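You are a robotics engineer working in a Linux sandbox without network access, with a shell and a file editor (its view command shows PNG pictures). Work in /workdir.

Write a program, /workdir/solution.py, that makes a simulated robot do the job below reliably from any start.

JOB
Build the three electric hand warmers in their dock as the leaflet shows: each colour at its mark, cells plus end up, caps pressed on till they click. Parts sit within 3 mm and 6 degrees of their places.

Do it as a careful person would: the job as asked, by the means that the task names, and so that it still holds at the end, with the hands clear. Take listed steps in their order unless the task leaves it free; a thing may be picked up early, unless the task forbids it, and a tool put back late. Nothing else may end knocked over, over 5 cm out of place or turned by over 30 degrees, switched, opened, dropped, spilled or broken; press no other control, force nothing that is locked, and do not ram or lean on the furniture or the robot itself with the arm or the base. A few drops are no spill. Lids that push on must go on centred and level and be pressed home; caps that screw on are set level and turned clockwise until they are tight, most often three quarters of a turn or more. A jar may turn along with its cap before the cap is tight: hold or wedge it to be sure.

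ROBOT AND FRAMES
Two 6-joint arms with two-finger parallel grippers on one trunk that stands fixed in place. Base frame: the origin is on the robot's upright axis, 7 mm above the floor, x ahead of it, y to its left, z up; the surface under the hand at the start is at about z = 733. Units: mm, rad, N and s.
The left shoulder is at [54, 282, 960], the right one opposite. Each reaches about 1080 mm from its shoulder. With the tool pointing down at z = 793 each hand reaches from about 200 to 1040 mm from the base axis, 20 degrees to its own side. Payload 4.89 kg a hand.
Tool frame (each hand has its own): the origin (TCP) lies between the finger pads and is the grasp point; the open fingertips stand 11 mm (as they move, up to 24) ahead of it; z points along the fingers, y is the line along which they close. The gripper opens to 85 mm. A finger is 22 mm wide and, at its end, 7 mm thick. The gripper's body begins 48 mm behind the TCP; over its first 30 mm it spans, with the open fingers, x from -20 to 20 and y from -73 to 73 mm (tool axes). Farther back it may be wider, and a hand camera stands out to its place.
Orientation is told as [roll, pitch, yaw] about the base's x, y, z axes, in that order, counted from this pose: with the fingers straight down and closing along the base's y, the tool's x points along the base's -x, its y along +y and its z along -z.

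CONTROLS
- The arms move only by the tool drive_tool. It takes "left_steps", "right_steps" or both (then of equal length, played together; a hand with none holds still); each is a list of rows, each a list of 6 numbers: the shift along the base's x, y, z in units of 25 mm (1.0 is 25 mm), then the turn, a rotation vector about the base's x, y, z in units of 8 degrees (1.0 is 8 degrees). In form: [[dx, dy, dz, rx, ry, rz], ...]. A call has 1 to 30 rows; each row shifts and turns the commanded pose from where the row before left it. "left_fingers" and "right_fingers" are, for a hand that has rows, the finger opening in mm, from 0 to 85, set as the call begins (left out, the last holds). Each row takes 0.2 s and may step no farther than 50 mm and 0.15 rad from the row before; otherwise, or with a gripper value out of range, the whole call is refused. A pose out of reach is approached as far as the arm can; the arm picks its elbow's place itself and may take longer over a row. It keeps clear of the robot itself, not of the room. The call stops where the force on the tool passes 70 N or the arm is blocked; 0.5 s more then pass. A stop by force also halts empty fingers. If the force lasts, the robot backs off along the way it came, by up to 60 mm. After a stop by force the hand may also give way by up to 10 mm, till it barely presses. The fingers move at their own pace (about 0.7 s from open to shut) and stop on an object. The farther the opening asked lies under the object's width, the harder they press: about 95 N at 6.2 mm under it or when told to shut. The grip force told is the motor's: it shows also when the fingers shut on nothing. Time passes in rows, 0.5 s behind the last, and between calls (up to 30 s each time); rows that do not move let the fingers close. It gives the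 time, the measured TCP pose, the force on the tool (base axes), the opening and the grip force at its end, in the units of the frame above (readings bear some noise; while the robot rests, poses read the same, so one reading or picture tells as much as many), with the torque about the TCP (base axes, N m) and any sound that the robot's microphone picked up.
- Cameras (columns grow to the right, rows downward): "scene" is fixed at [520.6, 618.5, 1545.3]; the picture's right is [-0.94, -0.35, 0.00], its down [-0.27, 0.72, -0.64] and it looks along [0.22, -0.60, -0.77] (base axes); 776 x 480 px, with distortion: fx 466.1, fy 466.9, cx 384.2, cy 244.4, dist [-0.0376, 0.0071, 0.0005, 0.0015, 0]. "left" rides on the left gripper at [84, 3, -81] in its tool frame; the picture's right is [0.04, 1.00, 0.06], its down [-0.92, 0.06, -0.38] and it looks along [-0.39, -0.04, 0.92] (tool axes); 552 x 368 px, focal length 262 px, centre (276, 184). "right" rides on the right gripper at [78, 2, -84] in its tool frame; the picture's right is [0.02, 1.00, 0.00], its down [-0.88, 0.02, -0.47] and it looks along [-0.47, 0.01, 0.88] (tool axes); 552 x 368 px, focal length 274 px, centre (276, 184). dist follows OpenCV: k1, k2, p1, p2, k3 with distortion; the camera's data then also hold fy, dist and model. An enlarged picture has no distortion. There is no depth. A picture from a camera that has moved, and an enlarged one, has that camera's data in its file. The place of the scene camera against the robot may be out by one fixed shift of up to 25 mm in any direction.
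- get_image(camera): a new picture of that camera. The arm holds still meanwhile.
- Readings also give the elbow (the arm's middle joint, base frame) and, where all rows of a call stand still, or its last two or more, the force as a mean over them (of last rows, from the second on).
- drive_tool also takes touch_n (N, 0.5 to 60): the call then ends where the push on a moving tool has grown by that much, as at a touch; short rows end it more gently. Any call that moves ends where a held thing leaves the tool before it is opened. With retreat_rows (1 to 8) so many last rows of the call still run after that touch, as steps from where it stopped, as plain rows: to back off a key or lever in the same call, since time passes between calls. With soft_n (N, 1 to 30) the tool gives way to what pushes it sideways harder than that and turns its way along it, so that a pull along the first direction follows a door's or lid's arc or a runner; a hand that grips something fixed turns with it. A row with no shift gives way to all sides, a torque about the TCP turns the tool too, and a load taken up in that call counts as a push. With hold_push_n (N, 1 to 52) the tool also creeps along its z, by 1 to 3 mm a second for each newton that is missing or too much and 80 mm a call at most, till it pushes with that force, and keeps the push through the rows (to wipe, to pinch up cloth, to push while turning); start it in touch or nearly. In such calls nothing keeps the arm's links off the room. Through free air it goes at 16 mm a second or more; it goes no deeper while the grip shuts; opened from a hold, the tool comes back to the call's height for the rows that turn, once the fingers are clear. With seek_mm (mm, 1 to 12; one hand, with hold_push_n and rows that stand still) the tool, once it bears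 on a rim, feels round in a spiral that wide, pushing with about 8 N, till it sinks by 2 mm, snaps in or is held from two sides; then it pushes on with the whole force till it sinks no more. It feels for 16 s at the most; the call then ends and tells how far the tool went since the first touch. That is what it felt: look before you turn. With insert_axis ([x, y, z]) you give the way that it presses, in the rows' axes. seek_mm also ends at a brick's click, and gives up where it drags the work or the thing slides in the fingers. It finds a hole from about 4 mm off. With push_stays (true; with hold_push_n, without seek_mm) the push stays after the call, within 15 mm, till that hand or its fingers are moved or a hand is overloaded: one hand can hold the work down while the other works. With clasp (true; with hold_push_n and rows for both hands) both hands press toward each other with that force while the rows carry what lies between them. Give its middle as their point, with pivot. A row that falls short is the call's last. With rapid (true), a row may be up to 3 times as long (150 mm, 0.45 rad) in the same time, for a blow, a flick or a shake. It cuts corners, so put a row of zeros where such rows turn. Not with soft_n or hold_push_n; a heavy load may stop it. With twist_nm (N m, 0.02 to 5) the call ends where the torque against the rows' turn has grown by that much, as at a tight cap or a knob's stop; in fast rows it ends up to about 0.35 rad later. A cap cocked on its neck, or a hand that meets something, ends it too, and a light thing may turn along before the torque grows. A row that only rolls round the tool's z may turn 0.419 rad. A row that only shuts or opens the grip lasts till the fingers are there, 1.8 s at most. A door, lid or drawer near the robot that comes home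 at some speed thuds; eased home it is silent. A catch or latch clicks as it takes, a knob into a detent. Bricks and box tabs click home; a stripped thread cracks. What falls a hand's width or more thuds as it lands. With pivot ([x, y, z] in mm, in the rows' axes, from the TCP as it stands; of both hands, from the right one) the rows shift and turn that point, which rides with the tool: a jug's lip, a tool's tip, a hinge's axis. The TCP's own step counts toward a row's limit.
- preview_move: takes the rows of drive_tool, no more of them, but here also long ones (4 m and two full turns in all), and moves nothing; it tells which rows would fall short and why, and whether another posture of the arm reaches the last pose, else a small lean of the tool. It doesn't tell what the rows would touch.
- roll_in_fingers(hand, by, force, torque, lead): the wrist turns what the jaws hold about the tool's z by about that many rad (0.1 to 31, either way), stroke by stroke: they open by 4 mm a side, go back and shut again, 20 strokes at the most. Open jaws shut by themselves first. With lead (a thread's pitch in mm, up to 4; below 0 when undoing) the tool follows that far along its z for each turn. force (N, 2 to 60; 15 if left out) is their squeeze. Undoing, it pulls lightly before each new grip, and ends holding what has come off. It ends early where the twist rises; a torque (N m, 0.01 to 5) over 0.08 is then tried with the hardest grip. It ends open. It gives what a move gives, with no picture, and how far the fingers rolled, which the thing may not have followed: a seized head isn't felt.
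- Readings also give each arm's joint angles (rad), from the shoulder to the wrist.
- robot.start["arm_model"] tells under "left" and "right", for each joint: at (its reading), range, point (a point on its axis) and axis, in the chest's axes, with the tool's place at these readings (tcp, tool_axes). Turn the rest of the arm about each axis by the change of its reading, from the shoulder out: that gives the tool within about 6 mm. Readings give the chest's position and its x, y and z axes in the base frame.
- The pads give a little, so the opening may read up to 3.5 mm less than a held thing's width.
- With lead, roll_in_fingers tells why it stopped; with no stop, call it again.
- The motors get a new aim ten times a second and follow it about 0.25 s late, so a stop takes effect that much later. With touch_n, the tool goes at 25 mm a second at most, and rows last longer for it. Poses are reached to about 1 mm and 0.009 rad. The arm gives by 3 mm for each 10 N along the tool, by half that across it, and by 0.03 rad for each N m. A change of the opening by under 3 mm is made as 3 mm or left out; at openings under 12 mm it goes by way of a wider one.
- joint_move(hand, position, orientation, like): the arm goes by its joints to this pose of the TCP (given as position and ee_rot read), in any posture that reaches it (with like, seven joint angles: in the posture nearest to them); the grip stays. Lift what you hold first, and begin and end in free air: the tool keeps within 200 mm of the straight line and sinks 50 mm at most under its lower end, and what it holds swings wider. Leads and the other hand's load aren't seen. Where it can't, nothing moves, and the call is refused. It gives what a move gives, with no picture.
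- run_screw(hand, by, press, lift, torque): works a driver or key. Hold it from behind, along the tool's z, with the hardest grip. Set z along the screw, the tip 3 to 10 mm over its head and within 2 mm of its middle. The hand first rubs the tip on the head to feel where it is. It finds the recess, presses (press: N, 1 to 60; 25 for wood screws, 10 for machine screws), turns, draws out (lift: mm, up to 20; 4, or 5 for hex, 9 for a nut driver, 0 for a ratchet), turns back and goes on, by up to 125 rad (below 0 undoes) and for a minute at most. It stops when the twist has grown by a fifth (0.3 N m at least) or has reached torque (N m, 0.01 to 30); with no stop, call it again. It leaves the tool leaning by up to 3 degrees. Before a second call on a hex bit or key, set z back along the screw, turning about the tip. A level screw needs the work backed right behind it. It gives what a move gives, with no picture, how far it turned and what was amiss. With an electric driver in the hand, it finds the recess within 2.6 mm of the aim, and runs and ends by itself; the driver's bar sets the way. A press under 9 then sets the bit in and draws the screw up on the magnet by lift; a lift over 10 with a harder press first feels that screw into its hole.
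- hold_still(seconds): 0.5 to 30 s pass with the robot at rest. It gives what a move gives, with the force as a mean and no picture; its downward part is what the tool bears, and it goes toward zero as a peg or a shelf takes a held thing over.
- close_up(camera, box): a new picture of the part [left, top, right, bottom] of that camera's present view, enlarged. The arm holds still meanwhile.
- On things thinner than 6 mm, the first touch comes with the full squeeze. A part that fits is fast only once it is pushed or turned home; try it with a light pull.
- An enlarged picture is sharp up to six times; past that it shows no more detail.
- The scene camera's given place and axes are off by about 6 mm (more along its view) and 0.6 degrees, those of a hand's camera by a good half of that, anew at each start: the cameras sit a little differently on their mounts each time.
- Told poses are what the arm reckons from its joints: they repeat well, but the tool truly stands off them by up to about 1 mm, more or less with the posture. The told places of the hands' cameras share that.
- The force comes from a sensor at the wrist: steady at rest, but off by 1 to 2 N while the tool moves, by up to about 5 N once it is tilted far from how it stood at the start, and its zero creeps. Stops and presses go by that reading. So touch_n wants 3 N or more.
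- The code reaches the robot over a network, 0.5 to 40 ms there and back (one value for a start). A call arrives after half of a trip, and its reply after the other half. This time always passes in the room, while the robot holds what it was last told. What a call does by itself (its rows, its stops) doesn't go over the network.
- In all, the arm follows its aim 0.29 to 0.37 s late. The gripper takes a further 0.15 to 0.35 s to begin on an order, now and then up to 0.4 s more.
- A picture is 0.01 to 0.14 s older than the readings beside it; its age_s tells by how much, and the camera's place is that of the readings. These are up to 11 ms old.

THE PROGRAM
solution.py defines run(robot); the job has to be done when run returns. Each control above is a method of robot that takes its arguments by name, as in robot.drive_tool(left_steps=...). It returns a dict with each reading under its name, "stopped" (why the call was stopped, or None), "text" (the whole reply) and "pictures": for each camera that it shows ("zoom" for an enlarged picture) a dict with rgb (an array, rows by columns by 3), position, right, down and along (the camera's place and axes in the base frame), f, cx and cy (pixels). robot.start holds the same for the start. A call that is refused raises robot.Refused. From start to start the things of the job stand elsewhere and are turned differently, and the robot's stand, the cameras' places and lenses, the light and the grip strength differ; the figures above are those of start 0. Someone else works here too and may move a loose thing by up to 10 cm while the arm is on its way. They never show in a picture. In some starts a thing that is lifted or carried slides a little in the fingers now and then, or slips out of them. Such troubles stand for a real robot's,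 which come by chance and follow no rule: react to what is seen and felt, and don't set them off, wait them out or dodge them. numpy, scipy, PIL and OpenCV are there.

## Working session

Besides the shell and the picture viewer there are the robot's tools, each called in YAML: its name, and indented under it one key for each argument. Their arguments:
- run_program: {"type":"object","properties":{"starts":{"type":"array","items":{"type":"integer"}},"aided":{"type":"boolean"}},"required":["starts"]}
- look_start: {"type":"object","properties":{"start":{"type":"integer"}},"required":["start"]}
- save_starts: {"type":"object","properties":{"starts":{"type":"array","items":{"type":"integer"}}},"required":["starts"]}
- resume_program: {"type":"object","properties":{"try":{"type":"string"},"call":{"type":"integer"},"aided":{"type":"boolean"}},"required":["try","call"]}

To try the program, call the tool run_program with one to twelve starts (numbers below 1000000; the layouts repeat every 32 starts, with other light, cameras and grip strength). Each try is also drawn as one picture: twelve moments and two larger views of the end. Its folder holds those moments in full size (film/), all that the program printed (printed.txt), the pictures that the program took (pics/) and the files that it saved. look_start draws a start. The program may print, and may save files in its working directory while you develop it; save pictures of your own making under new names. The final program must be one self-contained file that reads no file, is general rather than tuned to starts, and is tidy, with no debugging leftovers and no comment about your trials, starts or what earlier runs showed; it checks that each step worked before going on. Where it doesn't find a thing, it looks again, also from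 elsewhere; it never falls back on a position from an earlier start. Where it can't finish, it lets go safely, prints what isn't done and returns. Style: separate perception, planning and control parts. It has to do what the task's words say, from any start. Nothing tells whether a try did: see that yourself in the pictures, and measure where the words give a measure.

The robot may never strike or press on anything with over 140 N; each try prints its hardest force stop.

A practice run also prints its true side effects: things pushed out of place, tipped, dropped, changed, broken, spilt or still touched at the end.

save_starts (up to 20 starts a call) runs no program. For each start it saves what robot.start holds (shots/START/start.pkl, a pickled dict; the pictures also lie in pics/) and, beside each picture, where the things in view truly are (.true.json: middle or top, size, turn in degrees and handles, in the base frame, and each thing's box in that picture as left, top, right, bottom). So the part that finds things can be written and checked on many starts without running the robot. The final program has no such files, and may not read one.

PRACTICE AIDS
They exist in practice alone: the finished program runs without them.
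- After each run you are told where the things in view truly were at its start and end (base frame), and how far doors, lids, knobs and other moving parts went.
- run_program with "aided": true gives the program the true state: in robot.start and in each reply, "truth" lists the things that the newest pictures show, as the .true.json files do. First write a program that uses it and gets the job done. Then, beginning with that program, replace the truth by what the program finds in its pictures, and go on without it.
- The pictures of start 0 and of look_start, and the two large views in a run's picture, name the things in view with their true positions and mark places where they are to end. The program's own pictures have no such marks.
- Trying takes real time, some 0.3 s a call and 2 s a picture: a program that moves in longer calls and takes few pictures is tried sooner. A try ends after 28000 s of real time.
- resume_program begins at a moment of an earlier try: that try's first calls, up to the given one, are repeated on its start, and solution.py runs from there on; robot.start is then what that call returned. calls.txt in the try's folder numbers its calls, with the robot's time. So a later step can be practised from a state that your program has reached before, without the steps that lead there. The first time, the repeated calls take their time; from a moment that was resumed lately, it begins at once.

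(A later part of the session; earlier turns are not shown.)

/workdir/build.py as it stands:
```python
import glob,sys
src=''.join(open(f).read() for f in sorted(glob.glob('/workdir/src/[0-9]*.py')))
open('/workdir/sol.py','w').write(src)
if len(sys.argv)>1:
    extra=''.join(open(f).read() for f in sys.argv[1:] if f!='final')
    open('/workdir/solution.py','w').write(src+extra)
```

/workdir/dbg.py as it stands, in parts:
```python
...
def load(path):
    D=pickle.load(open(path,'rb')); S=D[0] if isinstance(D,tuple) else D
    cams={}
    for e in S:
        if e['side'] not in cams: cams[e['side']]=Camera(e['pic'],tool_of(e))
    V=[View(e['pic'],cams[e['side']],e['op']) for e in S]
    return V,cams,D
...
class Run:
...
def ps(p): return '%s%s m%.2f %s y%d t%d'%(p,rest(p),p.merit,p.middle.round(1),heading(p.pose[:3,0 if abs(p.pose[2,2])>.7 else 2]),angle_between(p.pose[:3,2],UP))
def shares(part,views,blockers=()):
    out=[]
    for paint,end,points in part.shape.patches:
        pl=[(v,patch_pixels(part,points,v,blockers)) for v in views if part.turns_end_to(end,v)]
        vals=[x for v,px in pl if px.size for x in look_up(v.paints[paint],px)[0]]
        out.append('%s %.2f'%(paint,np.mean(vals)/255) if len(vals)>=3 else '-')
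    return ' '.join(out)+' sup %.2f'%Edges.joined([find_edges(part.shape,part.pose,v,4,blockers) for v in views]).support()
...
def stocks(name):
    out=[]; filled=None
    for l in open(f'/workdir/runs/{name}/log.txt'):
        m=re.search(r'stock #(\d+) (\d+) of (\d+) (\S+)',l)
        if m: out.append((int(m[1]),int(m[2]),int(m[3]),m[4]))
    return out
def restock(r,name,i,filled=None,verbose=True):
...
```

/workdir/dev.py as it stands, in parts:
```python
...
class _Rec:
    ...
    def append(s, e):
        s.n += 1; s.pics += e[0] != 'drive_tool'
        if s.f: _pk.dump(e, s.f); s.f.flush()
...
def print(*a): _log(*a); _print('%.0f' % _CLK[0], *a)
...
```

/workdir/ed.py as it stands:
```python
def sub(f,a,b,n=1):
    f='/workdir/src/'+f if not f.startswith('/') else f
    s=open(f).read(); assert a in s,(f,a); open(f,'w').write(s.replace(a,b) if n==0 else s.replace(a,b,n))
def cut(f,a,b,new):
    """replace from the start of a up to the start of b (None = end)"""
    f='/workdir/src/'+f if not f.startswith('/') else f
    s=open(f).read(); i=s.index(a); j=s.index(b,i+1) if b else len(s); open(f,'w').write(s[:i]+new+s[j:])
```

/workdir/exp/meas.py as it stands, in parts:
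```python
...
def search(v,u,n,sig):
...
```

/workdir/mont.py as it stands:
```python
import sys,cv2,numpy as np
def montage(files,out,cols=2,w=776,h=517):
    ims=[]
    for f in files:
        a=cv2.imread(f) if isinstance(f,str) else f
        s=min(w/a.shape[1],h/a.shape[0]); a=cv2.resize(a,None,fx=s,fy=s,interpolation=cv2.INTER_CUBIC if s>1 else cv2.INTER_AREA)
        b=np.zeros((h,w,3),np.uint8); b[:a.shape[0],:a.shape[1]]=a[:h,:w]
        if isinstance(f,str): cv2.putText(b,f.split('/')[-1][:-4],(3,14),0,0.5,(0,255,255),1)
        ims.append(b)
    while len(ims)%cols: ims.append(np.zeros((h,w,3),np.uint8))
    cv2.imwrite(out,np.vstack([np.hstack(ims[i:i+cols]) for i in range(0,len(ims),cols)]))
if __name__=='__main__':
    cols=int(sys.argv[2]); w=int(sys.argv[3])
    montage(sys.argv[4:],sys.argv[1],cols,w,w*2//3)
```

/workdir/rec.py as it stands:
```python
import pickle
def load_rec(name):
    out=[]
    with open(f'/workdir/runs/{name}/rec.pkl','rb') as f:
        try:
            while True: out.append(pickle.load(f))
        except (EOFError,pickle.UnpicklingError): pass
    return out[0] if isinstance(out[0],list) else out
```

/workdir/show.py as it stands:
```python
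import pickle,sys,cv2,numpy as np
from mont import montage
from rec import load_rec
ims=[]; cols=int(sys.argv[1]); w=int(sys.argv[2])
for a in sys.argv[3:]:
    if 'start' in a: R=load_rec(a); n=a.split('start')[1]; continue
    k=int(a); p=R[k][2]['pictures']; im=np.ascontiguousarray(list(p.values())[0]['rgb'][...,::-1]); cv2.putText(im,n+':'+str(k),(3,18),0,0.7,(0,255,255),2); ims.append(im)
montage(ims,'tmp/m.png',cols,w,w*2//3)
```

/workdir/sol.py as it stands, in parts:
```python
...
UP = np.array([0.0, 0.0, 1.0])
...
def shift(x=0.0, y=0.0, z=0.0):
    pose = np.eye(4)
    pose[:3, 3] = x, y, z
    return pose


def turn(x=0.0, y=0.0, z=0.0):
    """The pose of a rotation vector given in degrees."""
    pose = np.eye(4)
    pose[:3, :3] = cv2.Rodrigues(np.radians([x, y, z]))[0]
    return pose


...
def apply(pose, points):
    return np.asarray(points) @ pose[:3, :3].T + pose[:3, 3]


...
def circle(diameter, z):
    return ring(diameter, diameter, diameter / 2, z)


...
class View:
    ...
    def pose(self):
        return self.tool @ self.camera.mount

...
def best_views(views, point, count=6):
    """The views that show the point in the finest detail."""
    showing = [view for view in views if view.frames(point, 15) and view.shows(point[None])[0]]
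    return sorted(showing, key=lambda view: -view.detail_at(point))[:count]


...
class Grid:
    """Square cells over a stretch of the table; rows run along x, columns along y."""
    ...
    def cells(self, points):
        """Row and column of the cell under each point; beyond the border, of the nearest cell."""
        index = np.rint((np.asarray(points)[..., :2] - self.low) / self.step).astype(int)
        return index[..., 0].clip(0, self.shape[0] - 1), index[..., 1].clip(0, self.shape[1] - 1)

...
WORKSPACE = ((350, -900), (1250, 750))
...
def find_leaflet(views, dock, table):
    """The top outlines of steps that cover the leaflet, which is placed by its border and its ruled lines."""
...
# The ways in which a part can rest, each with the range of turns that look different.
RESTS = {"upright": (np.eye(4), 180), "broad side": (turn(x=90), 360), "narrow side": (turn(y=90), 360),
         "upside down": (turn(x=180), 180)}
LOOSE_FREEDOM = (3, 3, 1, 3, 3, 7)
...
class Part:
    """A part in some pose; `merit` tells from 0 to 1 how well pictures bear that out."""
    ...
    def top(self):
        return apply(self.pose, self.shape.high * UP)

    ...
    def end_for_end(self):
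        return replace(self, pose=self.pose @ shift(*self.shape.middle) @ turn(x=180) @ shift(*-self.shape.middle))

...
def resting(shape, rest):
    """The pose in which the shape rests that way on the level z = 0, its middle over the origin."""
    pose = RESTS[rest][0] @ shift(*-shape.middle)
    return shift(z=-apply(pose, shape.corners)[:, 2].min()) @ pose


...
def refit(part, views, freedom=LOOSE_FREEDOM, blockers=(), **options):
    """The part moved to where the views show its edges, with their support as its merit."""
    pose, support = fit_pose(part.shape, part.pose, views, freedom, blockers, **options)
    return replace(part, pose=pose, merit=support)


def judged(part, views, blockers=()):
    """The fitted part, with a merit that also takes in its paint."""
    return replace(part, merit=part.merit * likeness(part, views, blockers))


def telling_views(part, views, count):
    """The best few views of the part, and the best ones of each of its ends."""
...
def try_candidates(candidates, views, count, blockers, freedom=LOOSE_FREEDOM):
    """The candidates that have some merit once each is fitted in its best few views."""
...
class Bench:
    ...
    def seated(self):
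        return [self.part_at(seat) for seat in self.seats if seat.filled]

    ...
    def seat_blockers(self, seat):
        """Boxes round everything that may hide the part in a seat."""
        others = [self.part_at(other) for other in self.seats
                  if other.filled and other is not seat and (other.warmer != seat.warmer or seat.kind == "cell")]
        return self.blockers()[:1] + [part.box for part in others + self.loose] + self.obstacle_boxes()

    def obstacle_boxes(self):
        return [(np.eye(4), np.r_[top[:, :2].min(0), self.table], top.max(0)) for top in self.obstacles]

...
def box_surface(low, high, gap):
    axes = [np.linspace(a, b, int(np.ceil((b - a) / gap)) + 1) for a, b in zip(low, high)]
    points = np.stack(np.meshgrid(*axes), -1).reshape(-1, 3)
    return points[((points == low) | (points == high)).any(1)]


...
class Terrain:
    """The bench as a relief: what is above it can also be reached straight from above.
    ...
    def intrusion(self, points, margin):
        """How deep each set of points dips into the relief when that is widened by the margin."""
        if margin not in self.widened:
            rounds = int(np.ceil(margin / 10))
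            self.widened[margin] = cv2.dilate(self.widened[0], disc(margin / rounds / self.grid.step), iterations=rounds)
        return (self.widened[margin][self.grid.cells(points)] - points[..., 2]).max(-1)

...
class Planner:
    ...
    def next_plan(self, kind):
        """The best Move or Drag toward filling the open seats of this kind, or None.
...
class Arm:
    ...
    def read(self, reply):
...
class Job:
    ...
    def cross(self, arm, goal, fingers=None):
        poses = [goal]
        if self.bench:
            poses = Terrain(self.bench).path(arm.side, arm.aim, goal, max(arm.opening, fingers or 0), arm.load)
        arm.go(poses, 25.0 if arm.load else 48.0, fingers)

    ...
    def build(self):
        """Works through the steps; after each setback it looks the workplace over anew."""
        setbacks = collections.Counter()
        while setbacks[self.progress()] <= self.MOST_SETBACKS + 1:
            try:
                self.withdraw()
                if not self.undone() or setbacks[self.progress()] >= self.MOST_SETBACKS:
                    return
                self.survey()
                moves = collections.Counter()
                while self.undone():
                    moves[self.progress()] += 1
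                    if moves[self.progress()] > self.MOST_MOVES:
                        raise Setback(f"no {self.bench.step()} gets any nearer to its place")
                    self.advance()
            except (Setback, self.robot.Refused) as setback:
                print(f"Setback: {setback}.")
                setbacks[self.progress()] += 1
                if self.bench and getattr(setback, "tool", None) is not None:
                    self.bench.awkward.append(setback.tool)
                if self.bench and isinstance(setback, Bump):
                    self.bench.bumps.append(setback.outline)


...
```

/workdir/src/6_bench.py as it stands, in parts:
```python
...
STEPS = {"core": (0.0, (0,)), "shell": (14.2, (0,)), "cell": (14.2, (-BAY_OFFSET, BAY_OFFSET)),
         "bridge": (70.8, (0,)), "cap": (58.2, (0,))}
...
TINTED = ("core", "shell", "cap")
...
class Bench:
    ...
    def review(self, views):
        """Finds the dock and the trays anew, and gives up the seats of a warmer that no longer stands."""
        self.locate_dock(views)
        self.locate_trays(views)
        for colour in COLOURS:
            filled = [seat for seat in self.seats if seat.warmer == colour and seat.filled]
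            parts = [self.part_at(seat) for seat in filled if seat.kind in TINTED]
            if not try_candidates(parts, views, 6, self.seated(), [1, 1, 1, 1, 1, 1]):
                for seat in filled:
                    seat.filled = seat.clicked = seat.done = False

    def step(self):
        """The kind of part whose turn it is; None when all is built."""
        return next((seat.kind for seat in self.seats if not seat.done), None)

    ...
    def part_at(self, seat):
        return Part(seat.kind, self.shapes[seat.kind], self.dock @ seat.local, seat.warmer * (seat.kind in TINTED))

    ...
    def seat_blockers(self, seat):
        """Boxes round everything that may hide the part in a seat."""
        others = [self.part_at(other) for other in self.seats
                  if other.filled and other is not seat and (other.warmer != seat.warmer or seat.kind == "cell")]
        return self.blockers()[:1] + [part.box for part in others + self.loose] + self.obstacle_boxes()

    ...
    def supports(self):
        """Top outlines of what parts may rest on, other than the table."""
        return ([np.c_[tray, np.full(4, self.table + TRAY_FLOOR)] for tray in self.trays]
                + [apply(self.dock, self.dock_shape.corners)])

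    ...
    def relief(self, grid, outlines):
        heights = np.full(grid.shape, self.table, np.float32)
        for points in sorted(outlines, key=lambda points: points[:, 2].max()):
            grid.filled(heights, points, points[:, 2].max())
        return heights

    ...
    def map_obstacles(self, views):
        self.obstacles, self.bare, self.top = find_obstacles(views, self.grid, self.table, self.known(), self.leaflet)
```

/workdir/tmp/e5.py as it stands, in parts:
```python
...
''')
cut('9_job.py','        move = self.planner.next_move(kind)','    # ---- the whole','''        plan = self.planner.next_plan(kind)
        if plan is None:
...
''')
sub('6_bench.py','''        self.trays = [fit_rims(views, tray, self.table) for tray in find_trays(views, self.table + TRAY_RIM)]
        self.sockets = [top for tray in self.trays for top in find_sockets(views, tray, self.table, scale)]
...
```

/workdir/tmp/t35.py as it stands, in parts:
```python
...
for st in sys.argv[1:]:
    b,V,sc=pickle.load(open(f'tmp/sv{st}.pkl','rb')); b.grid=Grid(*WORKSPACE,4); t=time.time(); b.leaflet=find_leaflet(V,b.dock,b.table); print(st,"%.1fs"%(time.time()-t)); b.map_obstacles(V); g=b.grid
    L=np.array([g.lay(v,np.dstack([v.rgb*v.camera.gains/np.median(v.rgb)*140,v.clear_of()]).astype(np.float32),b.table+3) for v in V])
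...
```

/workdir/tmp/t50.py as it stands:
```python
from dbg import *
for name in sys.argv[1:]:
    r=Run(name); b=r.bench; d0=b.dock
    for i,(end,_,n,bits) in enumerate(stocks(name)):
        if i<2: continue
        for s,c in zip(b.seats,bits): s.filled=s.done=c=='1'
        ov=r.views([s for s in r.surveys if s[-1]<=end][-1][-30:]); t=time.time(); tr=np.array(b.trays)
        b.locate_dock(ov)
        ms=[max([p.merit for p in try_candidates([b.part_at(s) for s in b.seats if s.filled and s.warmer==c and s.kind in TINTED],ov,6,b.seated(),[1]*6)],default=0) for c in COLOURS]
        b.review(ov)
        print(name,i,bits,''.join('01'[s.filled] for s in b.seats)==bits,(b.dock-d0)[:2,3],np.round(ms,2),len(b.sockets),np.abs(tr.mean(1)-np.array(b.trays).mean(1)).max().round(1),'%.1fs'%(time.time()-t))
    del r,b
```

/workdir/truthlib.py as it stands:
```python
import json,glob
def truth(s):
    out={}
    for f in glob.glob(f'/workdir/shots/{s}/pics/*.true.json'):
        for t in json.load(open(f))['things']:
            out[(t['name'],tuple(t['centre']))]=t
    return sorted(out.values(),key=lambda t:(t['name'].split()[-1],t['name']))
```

```bash
cd /workdir && cat > tmp/e6.py <<'E'
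from ed import *
cut('6_bench.py','''            parts = [self.part_at(seat) for seat in filled if''','''                for seat in filled:''','''            if not any(self.still_holds(seat, views) for seat in filled if seat.kind in TINTED):
''')
sub('6_bench.py','''    def step(self):''','''    def still_holds(self, seat, views):
        part, blockers = self.part_at(seat), self.seat_blockers(seat)
        views = best_views(views, part.middle)
        return judged(refit(part, views, [1, 1, 1, 1, 1, 1], blockers), views, blockers).merit > 0.25

    def step(self):''')
E
./py tmp/e6.py; sed -i 's/^        ms=.*/        ms=[max([judged(refit(b.part_at(s),best_views(ov,b.part_at(s).middle),[1]*6,b.seat_blockers(s)),best_views(ov,b.part_at(s).middle),b.seat_blockers(s)).merit for s in b.seats if s.filled and s.warmer==c and s.kind in TINTED],default=0) for c in COLOURS]/; s/if i<2: continue/if i not in (2,5,6): continue/' tmp/t50.py; ./py tmp/t50.py 020_start46 019_start47
cat > tmp/t51.py <<'E'
from dbg import *
seed=int(sys.argv[1]); rng=np.random.default_rng(seed); B=[]
for st in (5,6,8,12,13,14,15,16,17,18,19):
    b,V,sc=pickle.load(open(f'tmp/sv{st}.pkl','rb')); b.grid=Grid(*WORKSPACE,4); b.leaflet=find_leaflet(V,b.dock,b.table); b.map_obstacles(V); b.bumps=[]; b.awkward=[]
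    B.append((st,b,list(b.loose),Planner(b,{}))); del V
fails=[]; t0=time.time(); C=collections.Counter()
while time.time()-t0<float(sys.argv[2]):
    st,b,loose,pl=B[rng.integers(len(B))]; kinds=list(STEPS); kind=rng.choice(kinds+['cell']); n=kinds.index(kind)
    for s in b.seats: s.filled=s.done=kinds.index(s.kind)<=n; s.offset=np.zeros(3)
    ss=[s for s in b.seats if s.kind==kind]; seat=ss[rng.integers(len(ss))]; seat.filled=seat.done=False
    b.loose=[p for p in loose if kinds.index(p.kind)>n]; T=Terrain(b); floor=b.relief(T.grid,b.supports())
    src=[p for p in loose if p.kind==kind]; src=src[rng.integers(len(src))].middle
    for _ in range(200):
        a=rng.random(); xy=(a*src+(1-a)*b.part_at(seat).middle)[:2]+rng.normal(size=2)*40
        rs='broad side' if kind=='cell' else rng.choice(['upright','upside down','upright','broad side'] if kind=='bridge' else ['broad side']*3+['narrow side','upside down','upright'])
        z=floor[T.grid.cells(xy)]; p=Part(kind,b.shapes[kind],shift(*xy,z)@turn(z=rng.uniform(0,360))@resting(b.shapes[kind],rs),seat.warmer*(kind in TINTED),.9)
        surf=np.vstack([box_surface(q.min(0),q.max(0),3) for q in p.shape.solids]) if kind!='cell' else np.vstack([circle(18*b.scale,h) for h in np.arange(0,63*b.scale,3)])
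        if T.intrusion(apply(p.pose,surf),0)<.5: break
    if kind=='cell':
        d=np.cross(UP,p.pose[:3,2])
        for _ in range(int(rng.exponential(150))):
            q=replace(p,pose=shift(*d)@p.pose); q.pose[2,3]+=min(0,floor[T.grid.cells(q.middle-10*d)]-z) if floor[T.grid.cells(q.middle)]<z else 0
            if T.intrusion(apply(q.pose,surf),0)>.5 or not b.top[b.grid.cells(q.middle)]: break
            z+=q.pose[2,3]-p.pose[2,3]; p=q
    b.loose.append(p); res=''
    for k in range(3):
        m=pl.next_plan(kind)
        if isinstance(m,Drag): res+='d'; p.pose=shift(*m.pull)@p.pose
        else: break
    res+='M' if isinstance(m,Move) else 'X'; C[kind,res]+=1
    if res[-1]=='X': print(st,res,ps(p),flush=True); fails.append((copy.deepcopy(b),res))
print(sorted((str(k),r,n) for (k,r),n in C.items())); pickle.dump(fails,open(f'tmp/fails{seed}.pkl','wb'))
E
(./py tmp/t51.py 1 400 > tmp/o1.txt 2>&1 &) ; sleep 3; ./py tmp/t51.py 2 400 > tmp/o2.txt 2>&1; sleep 15; cat tmp/o1.txt tmp/o2.txt
```

```text
020_start46 2 000000000000000000 True [0. 0.] [0 0 0] 6 0.1 5.6s
020_start46 5 111011000000000000 False [ -6.74 -15.33] [0.04 0.26 0.75] 6 0.1 5.4s
020_start46 6 111011000000000000 False [ -6.74 -15.33] [0.05 0.26 0.78] 6 0.1 5.3s
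019_start47 2 111000000000000000 False [0. 0.] [0.68 0.61 0.2 ] 6 0.3 5.3s
019_start47 5 111100000000000000 True [0. 0.] [0.67 0.63 0.28] 6 0.1 5.4s
019_start47 6 111110000000000000 True [0. 0.] [0.67 0.71 0.41] 6 0.1 5.4s
16 X cellB m0.90 [970.6 -20.8 739.3] y128 t90
15 X teal capN m0.90 [972.4 -75.7 758.5] y-89 t90
6 X cellB m0.90 [ 950.3 -251.8  740.2] y172 t90
15 ddX teal capB m0.90 [ 962.3 -126.2  771.1] y-12 t90
[('bridge', 'M', 20), ('bridge', 'dM', 2), ('bridge', 'ddM', 1), ('cap', 'M', 16), ('cap', 'X', 1), ('cap', 'ddX', 1), ('cell', 'M', 39), ('cell', 'X', 2), ('core', 'M', 18), ('core', 'dM', 1), ('shell', 'M', 12)]
6 dX cellB m0.90 [941.3 -63.9 762.4] y-151 t90
18 X teal coreU m0.90 [1087.7  182.8  776.8] y48 t0
[('bridge', 'M', 10), ('cap', 'M', 17), ('cap', 'ddM', 1), ('cell', 'M', 30), ('cell', 'dM', 3), ('cell', 'dX', 1), ('core', 'M', 12), ('core', 'X', 1), ('shell', 'M', 19)]
```

```bash
cd /workdir && ./py -c "
from ed import *
cut('6_bench.py','        part, blockers = self.part_at(seat), self.seat_blockers(seat)','    def step(self)','''        part = self.part_at(seat)
        return refit(part, best_views(views, part.middle), [1, 1, 1, 1, 1, 1], self.seat_blockers(seat)).merit > 0.42

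''')"; sed -i 's/^        ms=.*/        ms=[max([refit(b.part_at(s),best_views(ov,b.part_at(s).middle),[1]*6,b.seat_blockers(s)).merit for s in b.seats if s.filled and s.warmer==c and s.kind in TINTED],default=0) for c in COLOURS]/; s/i not in (2,5,6)/i not in (2,5,7)/' tmp/t50.py; ./py tmp/t50.py 020_start46 019_start47 020_start48 020_start42 019_start44 019_start45; python3 show.py 3 550 019_start47 322 329 330
```

```text
020_start46 2 000000000000000000 True [0. 0.] [0 0 0] 6 0.1 6.7s
020_start46 5 111011000000000000 False [ -6.74 -15.33] [0.24 0.3  0.75] 6 0.1 7.8s
020_start46 7 111011000000000000 False [ -6.74 -15.33] [0.25 0.32 0.78] 6 0.1 7.6s
019_start47 2 111000000000000000 True [0. 0.] [0.68 0.61 0.6 ] 6 0.3 6.5s
019_start47 5 111100000000000000 True [0. 0.] [0.67 0.63 0.61] 6 0.1 6.8s
019_start47 7 111111000010000000 True [0. 0.] [0.64 0.58 0.63] 6 0.1 6.8s
020_start48 2 010000000000000000 True [0. 0.] [0.   0.65 0.  ] 6 0.2 7.6s
020_start48 5 111111101111000000 True [0. 0.] [0.67 0.65 0.67] 6 1.1 7.7s
020_start48 7 111111101111000000 True [0. 0.] [0.65 0.68 0.68] 6 2.3 6.6s
020_start42 2 001000000000000000 True [0. 0.] [0.   0.   0.69] 6 0.1 6.3s
020_start42 5 111111001000000000 True [0. 0.] [0.68 0.71 0.78] 6 0.0 7.6s
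020_start42 7 111111011001000000 True [0. 0.] [0.58 0.71 0.72] 6 0.1 7.1s
019_start44 2 000000000000000000 True [0. 0.] [0 0 0] 6 0.1 6.4s
019_start44 5 111111111111000000 True [0. 0.] [0.72 0.69 0.67] 6 0.2 7.1s
019_start44 7 111111111111010000 True [0. 0.] [0.72 0.66 0.68] 6 0.1 7.4s
019_start45 2 011000000000000000 True [0. 0.] [0.   0.76 0.76] 6 0.2 5.8s
019_start45 5 111111000001000000 True [0. 0.] [0.68 0.74 0.72] 6 0.1 7.1s
019_start45 7 111111110111000000 True [0. 0.] [0.61 0.68 0.63] 6 0.1 7.2s
```

View /workdir/tmp/m.png

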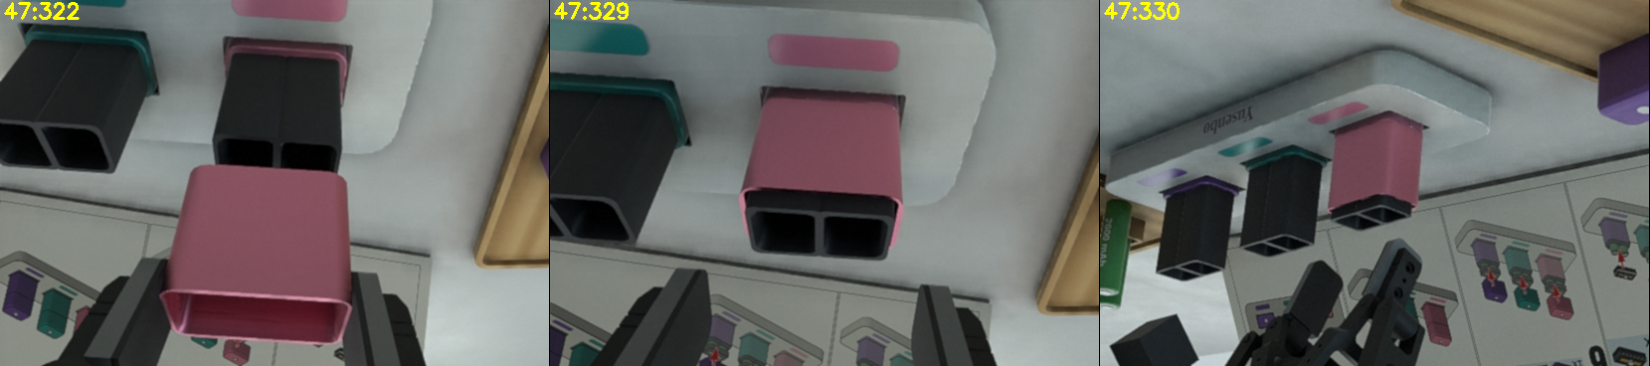

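```bash
cd /workdir && cat > tmp/t52.py <<'E'
import glob,re,collections,numpy as np
D=collections.defaultdict(list); H=collections.defaultdict(list); O=collections.defaultdict(list)
for f in glob.glob('runs/01[789]*/log.txt')+glob.glob('runs/02*/log.txt'):
    L=open(f).read().split('\n')
    for i,l in enumerate(L):
        if ' SEAT ' in l:
            j=i-1; ms=[]
            while ' fit ' in L[j]: m=re.search(r'fit #\d+ (\w+) \d m([\d.]+)',L[j]); ms.append(float(m[2])); j-=1
            D[m[1]].append(max(ms)); O[m[1]].append([float(x) for x in l.split('[')[1].strip(']').split()])
for k,v in D.items(): o=np.array(O[k]); print(k,len(v),np.sort(v)[:6],np.median(v),'z',np.percentile(o[:,2],[0,5,50,80,95,100]),'xy',np.hypot(o[:,0],o[:,1]).max().round(1))
E
./py tmp/t52.py
```

```text
core 71 [0.73 0.75 0.75 0.75 0.76 0.76] 0.82 z [-0.1   0.1   0.5   0.6   0.85  1.1 ] xy 1.0
shell 68 [0.55 0.58 0.59 0.61 0.61 0.62] 0.69 z [-0.7   -0.4   -0.1    0.1    0.265  0.9  ] xy 1.2
cell 131 [0.61 0.63 0.65 0.65 0.66 0.67] 0.79 z [-0.6  -0.4   0.    0.2   0.55  5.1 ] xy 1.4
bridge 63 [0.73 0.74 0.75 0.75 0.78 0.8 ] 0.87 z [-0.3  0.2  0.5  0.6  0.8  1.7] xy 1.3
cap 152 [0.62 0.63 0.63 0.64 0.64 0.64] 0.825 z [-0.3 -0.1  0.5  1.3  1.5  5.7] xy 2.1
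```

```bash
cd /workdir && cat > tmp/e7.py <<'E'
from ed import *
cut('6_bench.py','''        others = [self.part_at(other) for other in self.seats
''','    def obstacle_boxes','''        covering = seat.kind not in ("shell", "cell")
        others = [self.part_at(other) for other in self.seats
                  if other.filled and other is not seat and not (covering and other.warmer == seat.warmer)]
        boxes = [(part.pose, points.min(0), points.max(0))
                 for part in others + self.loose for points in part.shape.solids]
        return self.blockers()[:1] + boxes + self.obstacle_boxes()

''')
sub('9_job.py','except (Setback, self.robot.Refused) as setback:','except (Setback, self.robot.Refused, ValueError, cv2.error) as setback:')
E
./py tmp/e7.py; python3 build.py; python3 -m pyflakes sol.py 2>&1 | head; awk 'length>120 {print FILENAME":"FNR": "$0}' src/*.py
```

```text
python3.13: No module named pyflakes
src/2_vision.py:114:             cv2.fillConvexPoly(mask, cv2.convexHull(self.project(corners).clip(-5000, 5000).round().astype(np.int32)), 0)
src/2_vision.py:206:     offset = np.arange(-half, half + 1) + (0.5 * (left - right) / np.minimum(left - 2 * here + right, -1e-6)).clip(-1, 1)
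src/2_vision.py:207:     return Edges(points, np.einsum("nij,nj->ni", motion, across) / step, on_outline[keep] / (pixel * step), strength, offset)
src/4_room.py:65:     wood, pale = (sum(grid.lay(view, view.paint(paint) * view.clear_of(), z) for view in views) for paint in ("wood", "pale"))
src/4_room.py:172:     prints = [(cv2.GaussianBlur(view.tones, (0, 0), 1.5) - cv2.GaussianBlur(view.tones, (0, 0), 5))[..., 0].clip(-12, 12)
src/4_room.py:177:         laid = np.reshape([grid.lay(view.moved(flatten), image, 0) for view, image in zip(views, prints)], (-1, *grid.shape))
src/5_parts.py:147:             image = np.dstack([*layers, np.ones_like(layers[0])]) * view.clear_of([part.corners for part in known])[..., None]
src/5_parts.py:191:         attitudes = [turn(*vector) @ shift(*-shape.middle) for vector in Rotation.random(600, 0).as_rotvec(degrees=True)]
src/5_parts.py:197:                 if len(chosen) < 10 and all(np.abs((attitudes[k] * other)[:3, :3].sum(0)).min() < 0.93 for other in chosen):
src/6_bench.py:204:         parts = try_candidates(parts + [part.end_for_end() for part in parts], views, 6, sure + self.seated(), ASKEW_FREEDOM)
src/6_bench.py:210:         return (floor[self.grid.cells(part.corners)] - part.corners[:, 2]).max() > 4 + POCKET_DEPTH * (part.kind == "core")
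src/7_plan.py:36:         self.roll = np.degrees(np.arctan2((np.cross(axis, link) * tools[:, :3, 0]).sum(1), -(link * tools[:, :3, 0]).sum(1)))
src/7_plan.py:50:         possible = (self.stretch < MOST_STRETCH) & (np.abs(self.roll) < MOST_ROLL) & (self.lean < MOST_LEAN) & (apart > 220)
src/7_plan.py:105:             self.widened[margin] = cv2.dilate(self.widened[0], disc(margin / rounds / self.grid.step), iterations=rounds)
src/7_plan.py:150:         above = [shift(z=np.clip(near[2, 3] - pose[2, 3], 0, 60)) @ pose for pose, near in ((start, tools[0]), (goal, tools[-1]))]
src/7_plan.py:193:             grips += [(ends @ shift(x) @ turn(z=roll), length, 4.0 + abs(x) / 10) for x in (0, -5, 5, -9, 9) for roll in (0, 180)]
src/7_plan.py:199:         surface = apply(turn(z=-quarter), np.vstack([box_surface(part.min(0), part.max(0), 4) for part in shape.solids]))
src/7_plan.py:209:         """Points (x, z) of a flat, how far the fingertips reach past them, and the fingers' angle from the part's axis."""
src/7_plan.py:214:         pinches += [(max(half - 1, 5), high - down, lead, tilt) for down, lead in depths[1::2] for tilt in range(-32, 33, 16)]
src/7_plan.py:339:                 move.cost += self.DETOUR + grasps.best(costs, grasps.righting(there.tipped) if there.tipped else leaving)[0]
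src/7_plan.py:391:         tools = np.array([shift(*point) @ turn(z=yaw) @ turn(y=tilt) @ FINGERS_DOWN for yaw in yaws for tilt in range(-36, 37, 6)])
src/7_plan.py:437:     frame = shift(*np.mean([middles[0], middles[-1]], 0), LOOKING_HEIGHT) @ turn(z=heading(middles[-1] - middles[0]) - 90)
```

```bash
cd /workdir && cat > tmp/t53.py <<'E'
from dbg import *
import gc
first=True
for name in sys.argv[1:]:
    r=Run(name)
    if first: print([t for t in r.R[0][2]['truth'] if 'cell' in t['name']][:1]); first=False
    txt=open(f'runs/{name}/log.txt').read().split('stock #')[1:]
    for i,s in enumerate(stocks(name)):
        if not re.search(r'\n   (cell|\w+ cap|bridge)[BN]',txt[i]): continue
        b=restock(r,name,i,verbose=False)
        for p in b.loose:
            if p.tipped==1 and p.kind in('cell','cap','bridge'):
                o=[q for q in b.loose if q is not p]+b.seated(); f=try_candidates([p.end_for_end()],r.all,3,o)
                print(name,i,ps(p),'flip %.2f'%(f[0].merit if f else 0),shares(p,telling_views(p,r.all,3),[q.box for q in o]),flush=True)
    del r; b=None; gc.collect()
E
(./py tmp/t53.py 020_start40 020_start42 020_start39 > tmp/o1.txt 2>&1 &); ./py tmp/t53.py 020_start48 019_start47 019_start45 2>&1 | cut -c1-260; cat tmp/o1.txt | tail -n +2
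```

```text
[{'name': 'rechargeable cell', 'centre': [954.0, -237.0, 762.0], 'size': [17.0, 17.0, 61.0], 'yaw': 28.0, 'tilt': 0, 'foot_top_z': [731.0, 793.0]}]
020_start48 3 cellB m0.70 [ 959.7 -214.9  739.5] y125 t88 flip 0.60 green 0.77 not green 1.00 green 0.56 sup 0.77
020_start48 4 cellB m0.83 [988.7 -51.6 740.8] y-50 t87 flip 0.45 green 0.77 - green 1.00 sup 0.83
020_start48 4 cellB m0.68 [ 959.7 -215.2  739.3] y125 t89 flip 0.55 green 0.77 not green 1.00 green 0.56 sup 0.74
020_start48 5 cellB m0.75 [984.6 -19.8 740.3] y-50 t87 flip 0.43 green 0.74 not green 1.00 green 1.00 sup 0.75
020_start48 6 cellB m0.76 [996.5 -10.1 740.3] y-51 t87 flip 0.42 green 0.75 not green 0.97 green 1.00 sup 0.73
020_start48 7 cellB m0.63 [995.9 -10.4 740.7] y-52 t87 flip 0.40 green 0.74 not green 0.94 green 1.00 sup 0.64
020_start48 8 cellB m0.86 [606.1  88.1 739.8] y53 t90 flip 0.52 green 0.70 not green 1.00 green 0.93 sup 0.87
020_start48 9 bridgeB m0.69 [ 802.4 -170.4  742.5] y59 t89 flip 0.33 dark 0.96 pale 0.06 not pale 1.00 sup 0.84
019_start47 7 cellB m0.89 [ 888.8 -152.   814.4] y84 t117 flip 0.41 green 0.78 - green 1.00 sup 0.89
019_start47 8 cellB m0.78 [718.  -60.4 744.3] y3 t90 flip 0.41 green 0.68 not green 1.00 green 0.79 sup 0.78
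019_start47 9 cellB m0.78 [ 636.9 -235.2  743.6] y-1 t87 flip 0.43 green 0.77 not green 1.00 green 1.00 sup 0.78
019_start47 10 cellB m0.75 [ 704.1 -182.7  744.3] y12 t89 flip 0.42 green 0.72 not green 1.00 green 1.00 sup 0.75
019_start45 4 cellB m0.96 [866.8 -51.8 769.6] y-74 t65 flip 0.64 green 0.79 not green 0.97 - sup 0.97
019_start45 5 cellN m0.96 [866.8 -51.8 769.5] y-75 t65 flip 0.56 green 0.81 not green 1.00 - sup 0.96
019_start45 6 cellB m0.95 [866.9 -51.7 769.5] y-75 t65 flip 0.56 green 0.84 not green 1.00 - sup 0.95
019_start45 7 cellB m0.90 [684.6  64.3 752.6] y-169 t89 flip 0.52 green 0.76 not green 1.00 green 0.98 sup 0.90
020_start40 3 cellB m0.93 [ 801.2 -257.7  755.6] y-138 t90 flip 0.51 green 0.91 not green 1.00 green 0.99 sup 0.93
020_start40 4 cellB m0.90 [ 801.3 -257.6  755.7] y-138 t89 flip 0.51 green 0.84 not green 1.00 green 1.00 sup 0.90
020_start40 5 cellB m0.96 [ 801.4 -257.7  755.3] y-138 t89 flip 0.54 green 0.90 not green 1.00 green 1.00 sup 0.96
020_start40 5 cellB m0.92 [768.  -64.6 748.9] y-150 t89 flip 0.53 green 0.77 not green 1.00 green 0.95 sup 0.92
020_start40 5 cellB m0.89 [563.2 -75.5 749. ] y-1 t89 flip 0.49 green 0.79 not green 1.00 green 0.94 sup 0.90
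020_start40 6 cellB m0.93 [ 801.4 -257.8  755.4] y-139 t89 flip 0.53 green 0.88 not green 1.00 green 1.00 sup 0.93
020_start40 6 cellB m0.89 [719.9  29.  749.2] y33 t88 flip 0.50 green 0.77 not green 1.00 green 0.98 sup 0.89
020_start42 5 cellB m0.86 [ 821.6 -516.4  758.3] y-96 t109 flip 0.47 green 0.87 not green 1.00 green 1.00 sup 0.86
020_start42 6 cellB m0.84 [ 821.6 -516.8  758.3] y-96 t109 flip 0.45 green 0.89 not green 1.00 green 1.00 sup 0.84
020_start42 7 cellN m0.86 [ 821.6 -516.6  758.3] y-96 t108 flip 0.47 green 0.88 not green 1.00 green 1.00 sup 0.86
020_start42 7 cellB m0.66 [ 901.2 -288.9  742.1] y-1 t88 flip 0.58 green 0.63 - green 0.50 sup 0.82
020_start39 6 cellB m0.90 [ 898.3 -313.4  765.4] y-12 t84 flip 0.48 green 0.79 - green 1.00 sup 0.90
```

```bash
cd /workdir && ls && wc -l src/*.py && cat build.py && awk 'length>120 {print FILENAME":"FNR": "$0}' src/*.py
```

```text
att.py
build.py
dbg.py
dev.py
ed.py
exp
lg
mont.py
pics
py
rec.py
replay.py
runs
shots
show.py
sol.py
solution.py
src
start0
stress.py
tmp
truthlib.py
   232 src/1_models.py
   253 src/2_vision.py
    88 src/3_dock.py
   205 src/4_room.py
   233 src/5_parts.py
   239 src/6_bench.py
   450 src/7_plan.py
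   112 src/8_control.py
   349 src/9_job.py
  2161 total
import glob,sys
src=''.join(open(f).read() for f in sorted(glob.glob('/workdir/src/[0-9]*.py')))
open('/workdir/sol.py','w').write(src)
if len(sys.argv)>1:
    extra=''.join(open(f).read() for f in sys.argv[1:] if f!='final')
    open('/workdir/solution.py','w').write(src+extra)
src/2_vision.py:114:             cv2.fillConvexPoly(mask, cv2.convexHull(self.project(corners).clip(-5000, 5000).round().astype(np.int32)), 0)
src/2_vision.py:206:     offset = np.arange(-half, half + 1) + (0.5 * (left - right) / np.minimum(left - 2 * here + right, -1e-6)).clip(-1, 1)
src/2_vision.py:207:     return Edges(points, np.einsum("nij,nj->ni", motion, across) / step, on_outline[keep] / (pixel * step), strength, offset)
src/4_room.py:65:     wood, pale = (sum(grid.lay(view, view.paint(paint) * view.clear_of(), z) for view in views) for paint in ("wood", "pale"))
src/4_room.py:172:     prints = [(cv2.GaussianBlur(view.tones, (0, 0), 1.5) - cv2.GaussianBlur(view.tones, (0, 0), 5))[..., 0].clip(-12, 12)
src/4_room.py:177:         laid = np.reshape([grid.lay(view.moved(flatten), image, 0) for view, image in zip(views, prints)], (-1, *grid.shape))
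src/5_parts.py:147:             image = np.dstack([*layers, np.ones_like(layers[0])]) * view.clear_of([part.corners for part in known])[..., None]
src/5_parts.py:191:         attitudes = [turn(*vector) @ shift(*-shape.middle) for vector in Rotation.random(600, 0).as_rotvec(degrees=True)]
src/5_parts.py:197:                 if len(chosen) < 10 and all(np.abs((attitudes[k] * other)[:3, :3].sum(0)).min() < 0.93 for other in chosen):
src/6_bench.py:204:         parts = try_candidates(parts + [part.end_for_end() for part in parts], views, 6, sure + self.seated(), ASKEW_FREEDOM)
src/6_bench.py:210:         return (floor[self.grid.cells(part.corners)] - part.corners[:, 2]).max() > 4 + POCKET_DEPTH * (part.kind == "core")
src/7_plan.py:36:         self.roll = np.degrees(np.arctan2((np.cross(axis, link) * tools[:, :3, 0]).sum(1), -(link * tools[:, :3, 0]).sum(1)))
src/7_plan.py:50:         possible = (self.stretch < MOST_STRETCH) & (np.abs(self.roll) < MOST_ROLL) & (self.lean < MOST_LEAN) & (apart > 220)
src/7_plan.py:105:             self.widened[margin] = cv2.dilate(self.widened[0], disc(margin / rounds / self.grid.step), iterations=rounds)
src/7_plan.py:150:         above = [shift(z=np.clip(near[2, 3] - pose[2, 3], 0, 60)) @ pose for pose, near in ((start, tools[0]), (goal, tools[-1]))]
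src/7_plan.py:193:             grips += [(ends @ shift(x) @ turn(z=roll), length, 4.0 + abs(x) / 10) for x in (0, -5, 5, -9, 9) for roll in (0, 180)]
src/7_plan.py:199:         surface = apply(turn(z=-quarter), np.vstack([box_surface(part.min(0), part.max(0), 4) for part in shape.solids]))
src/7_plan.py:209:         """Points (x, z) of a flat, how far the fingertips reach past them, and the fingers' angle from the part's axis."""
src/7_plan.py:214:         pinches += [(max(half - 1, 5), high - down, lead, tilt) for down, lead in depths[1::2] for tilt in range(-32, 33, 16)]
src/7_plan.py:339:                 move.cost += self.DETOUR + grasps.best(costs, grasps.righting(there.tipped) if there.tipped else leaving)[0]
src/7_plan.py:391:         tools = np.array([shift(*point) @ turn(z=yaw) @ turn(y=tilt) @ FINGERS_DOWN for yaw in yaws for tilt in range(-36, 37, 6)])
src/7_plan.py:437:     frame = shift(*np.mean([middles[0], middles[-1]], 0), LOOKING_HEIGHT) @ turn(z=heading(middles[-1] - middles[0]) - 90)
```

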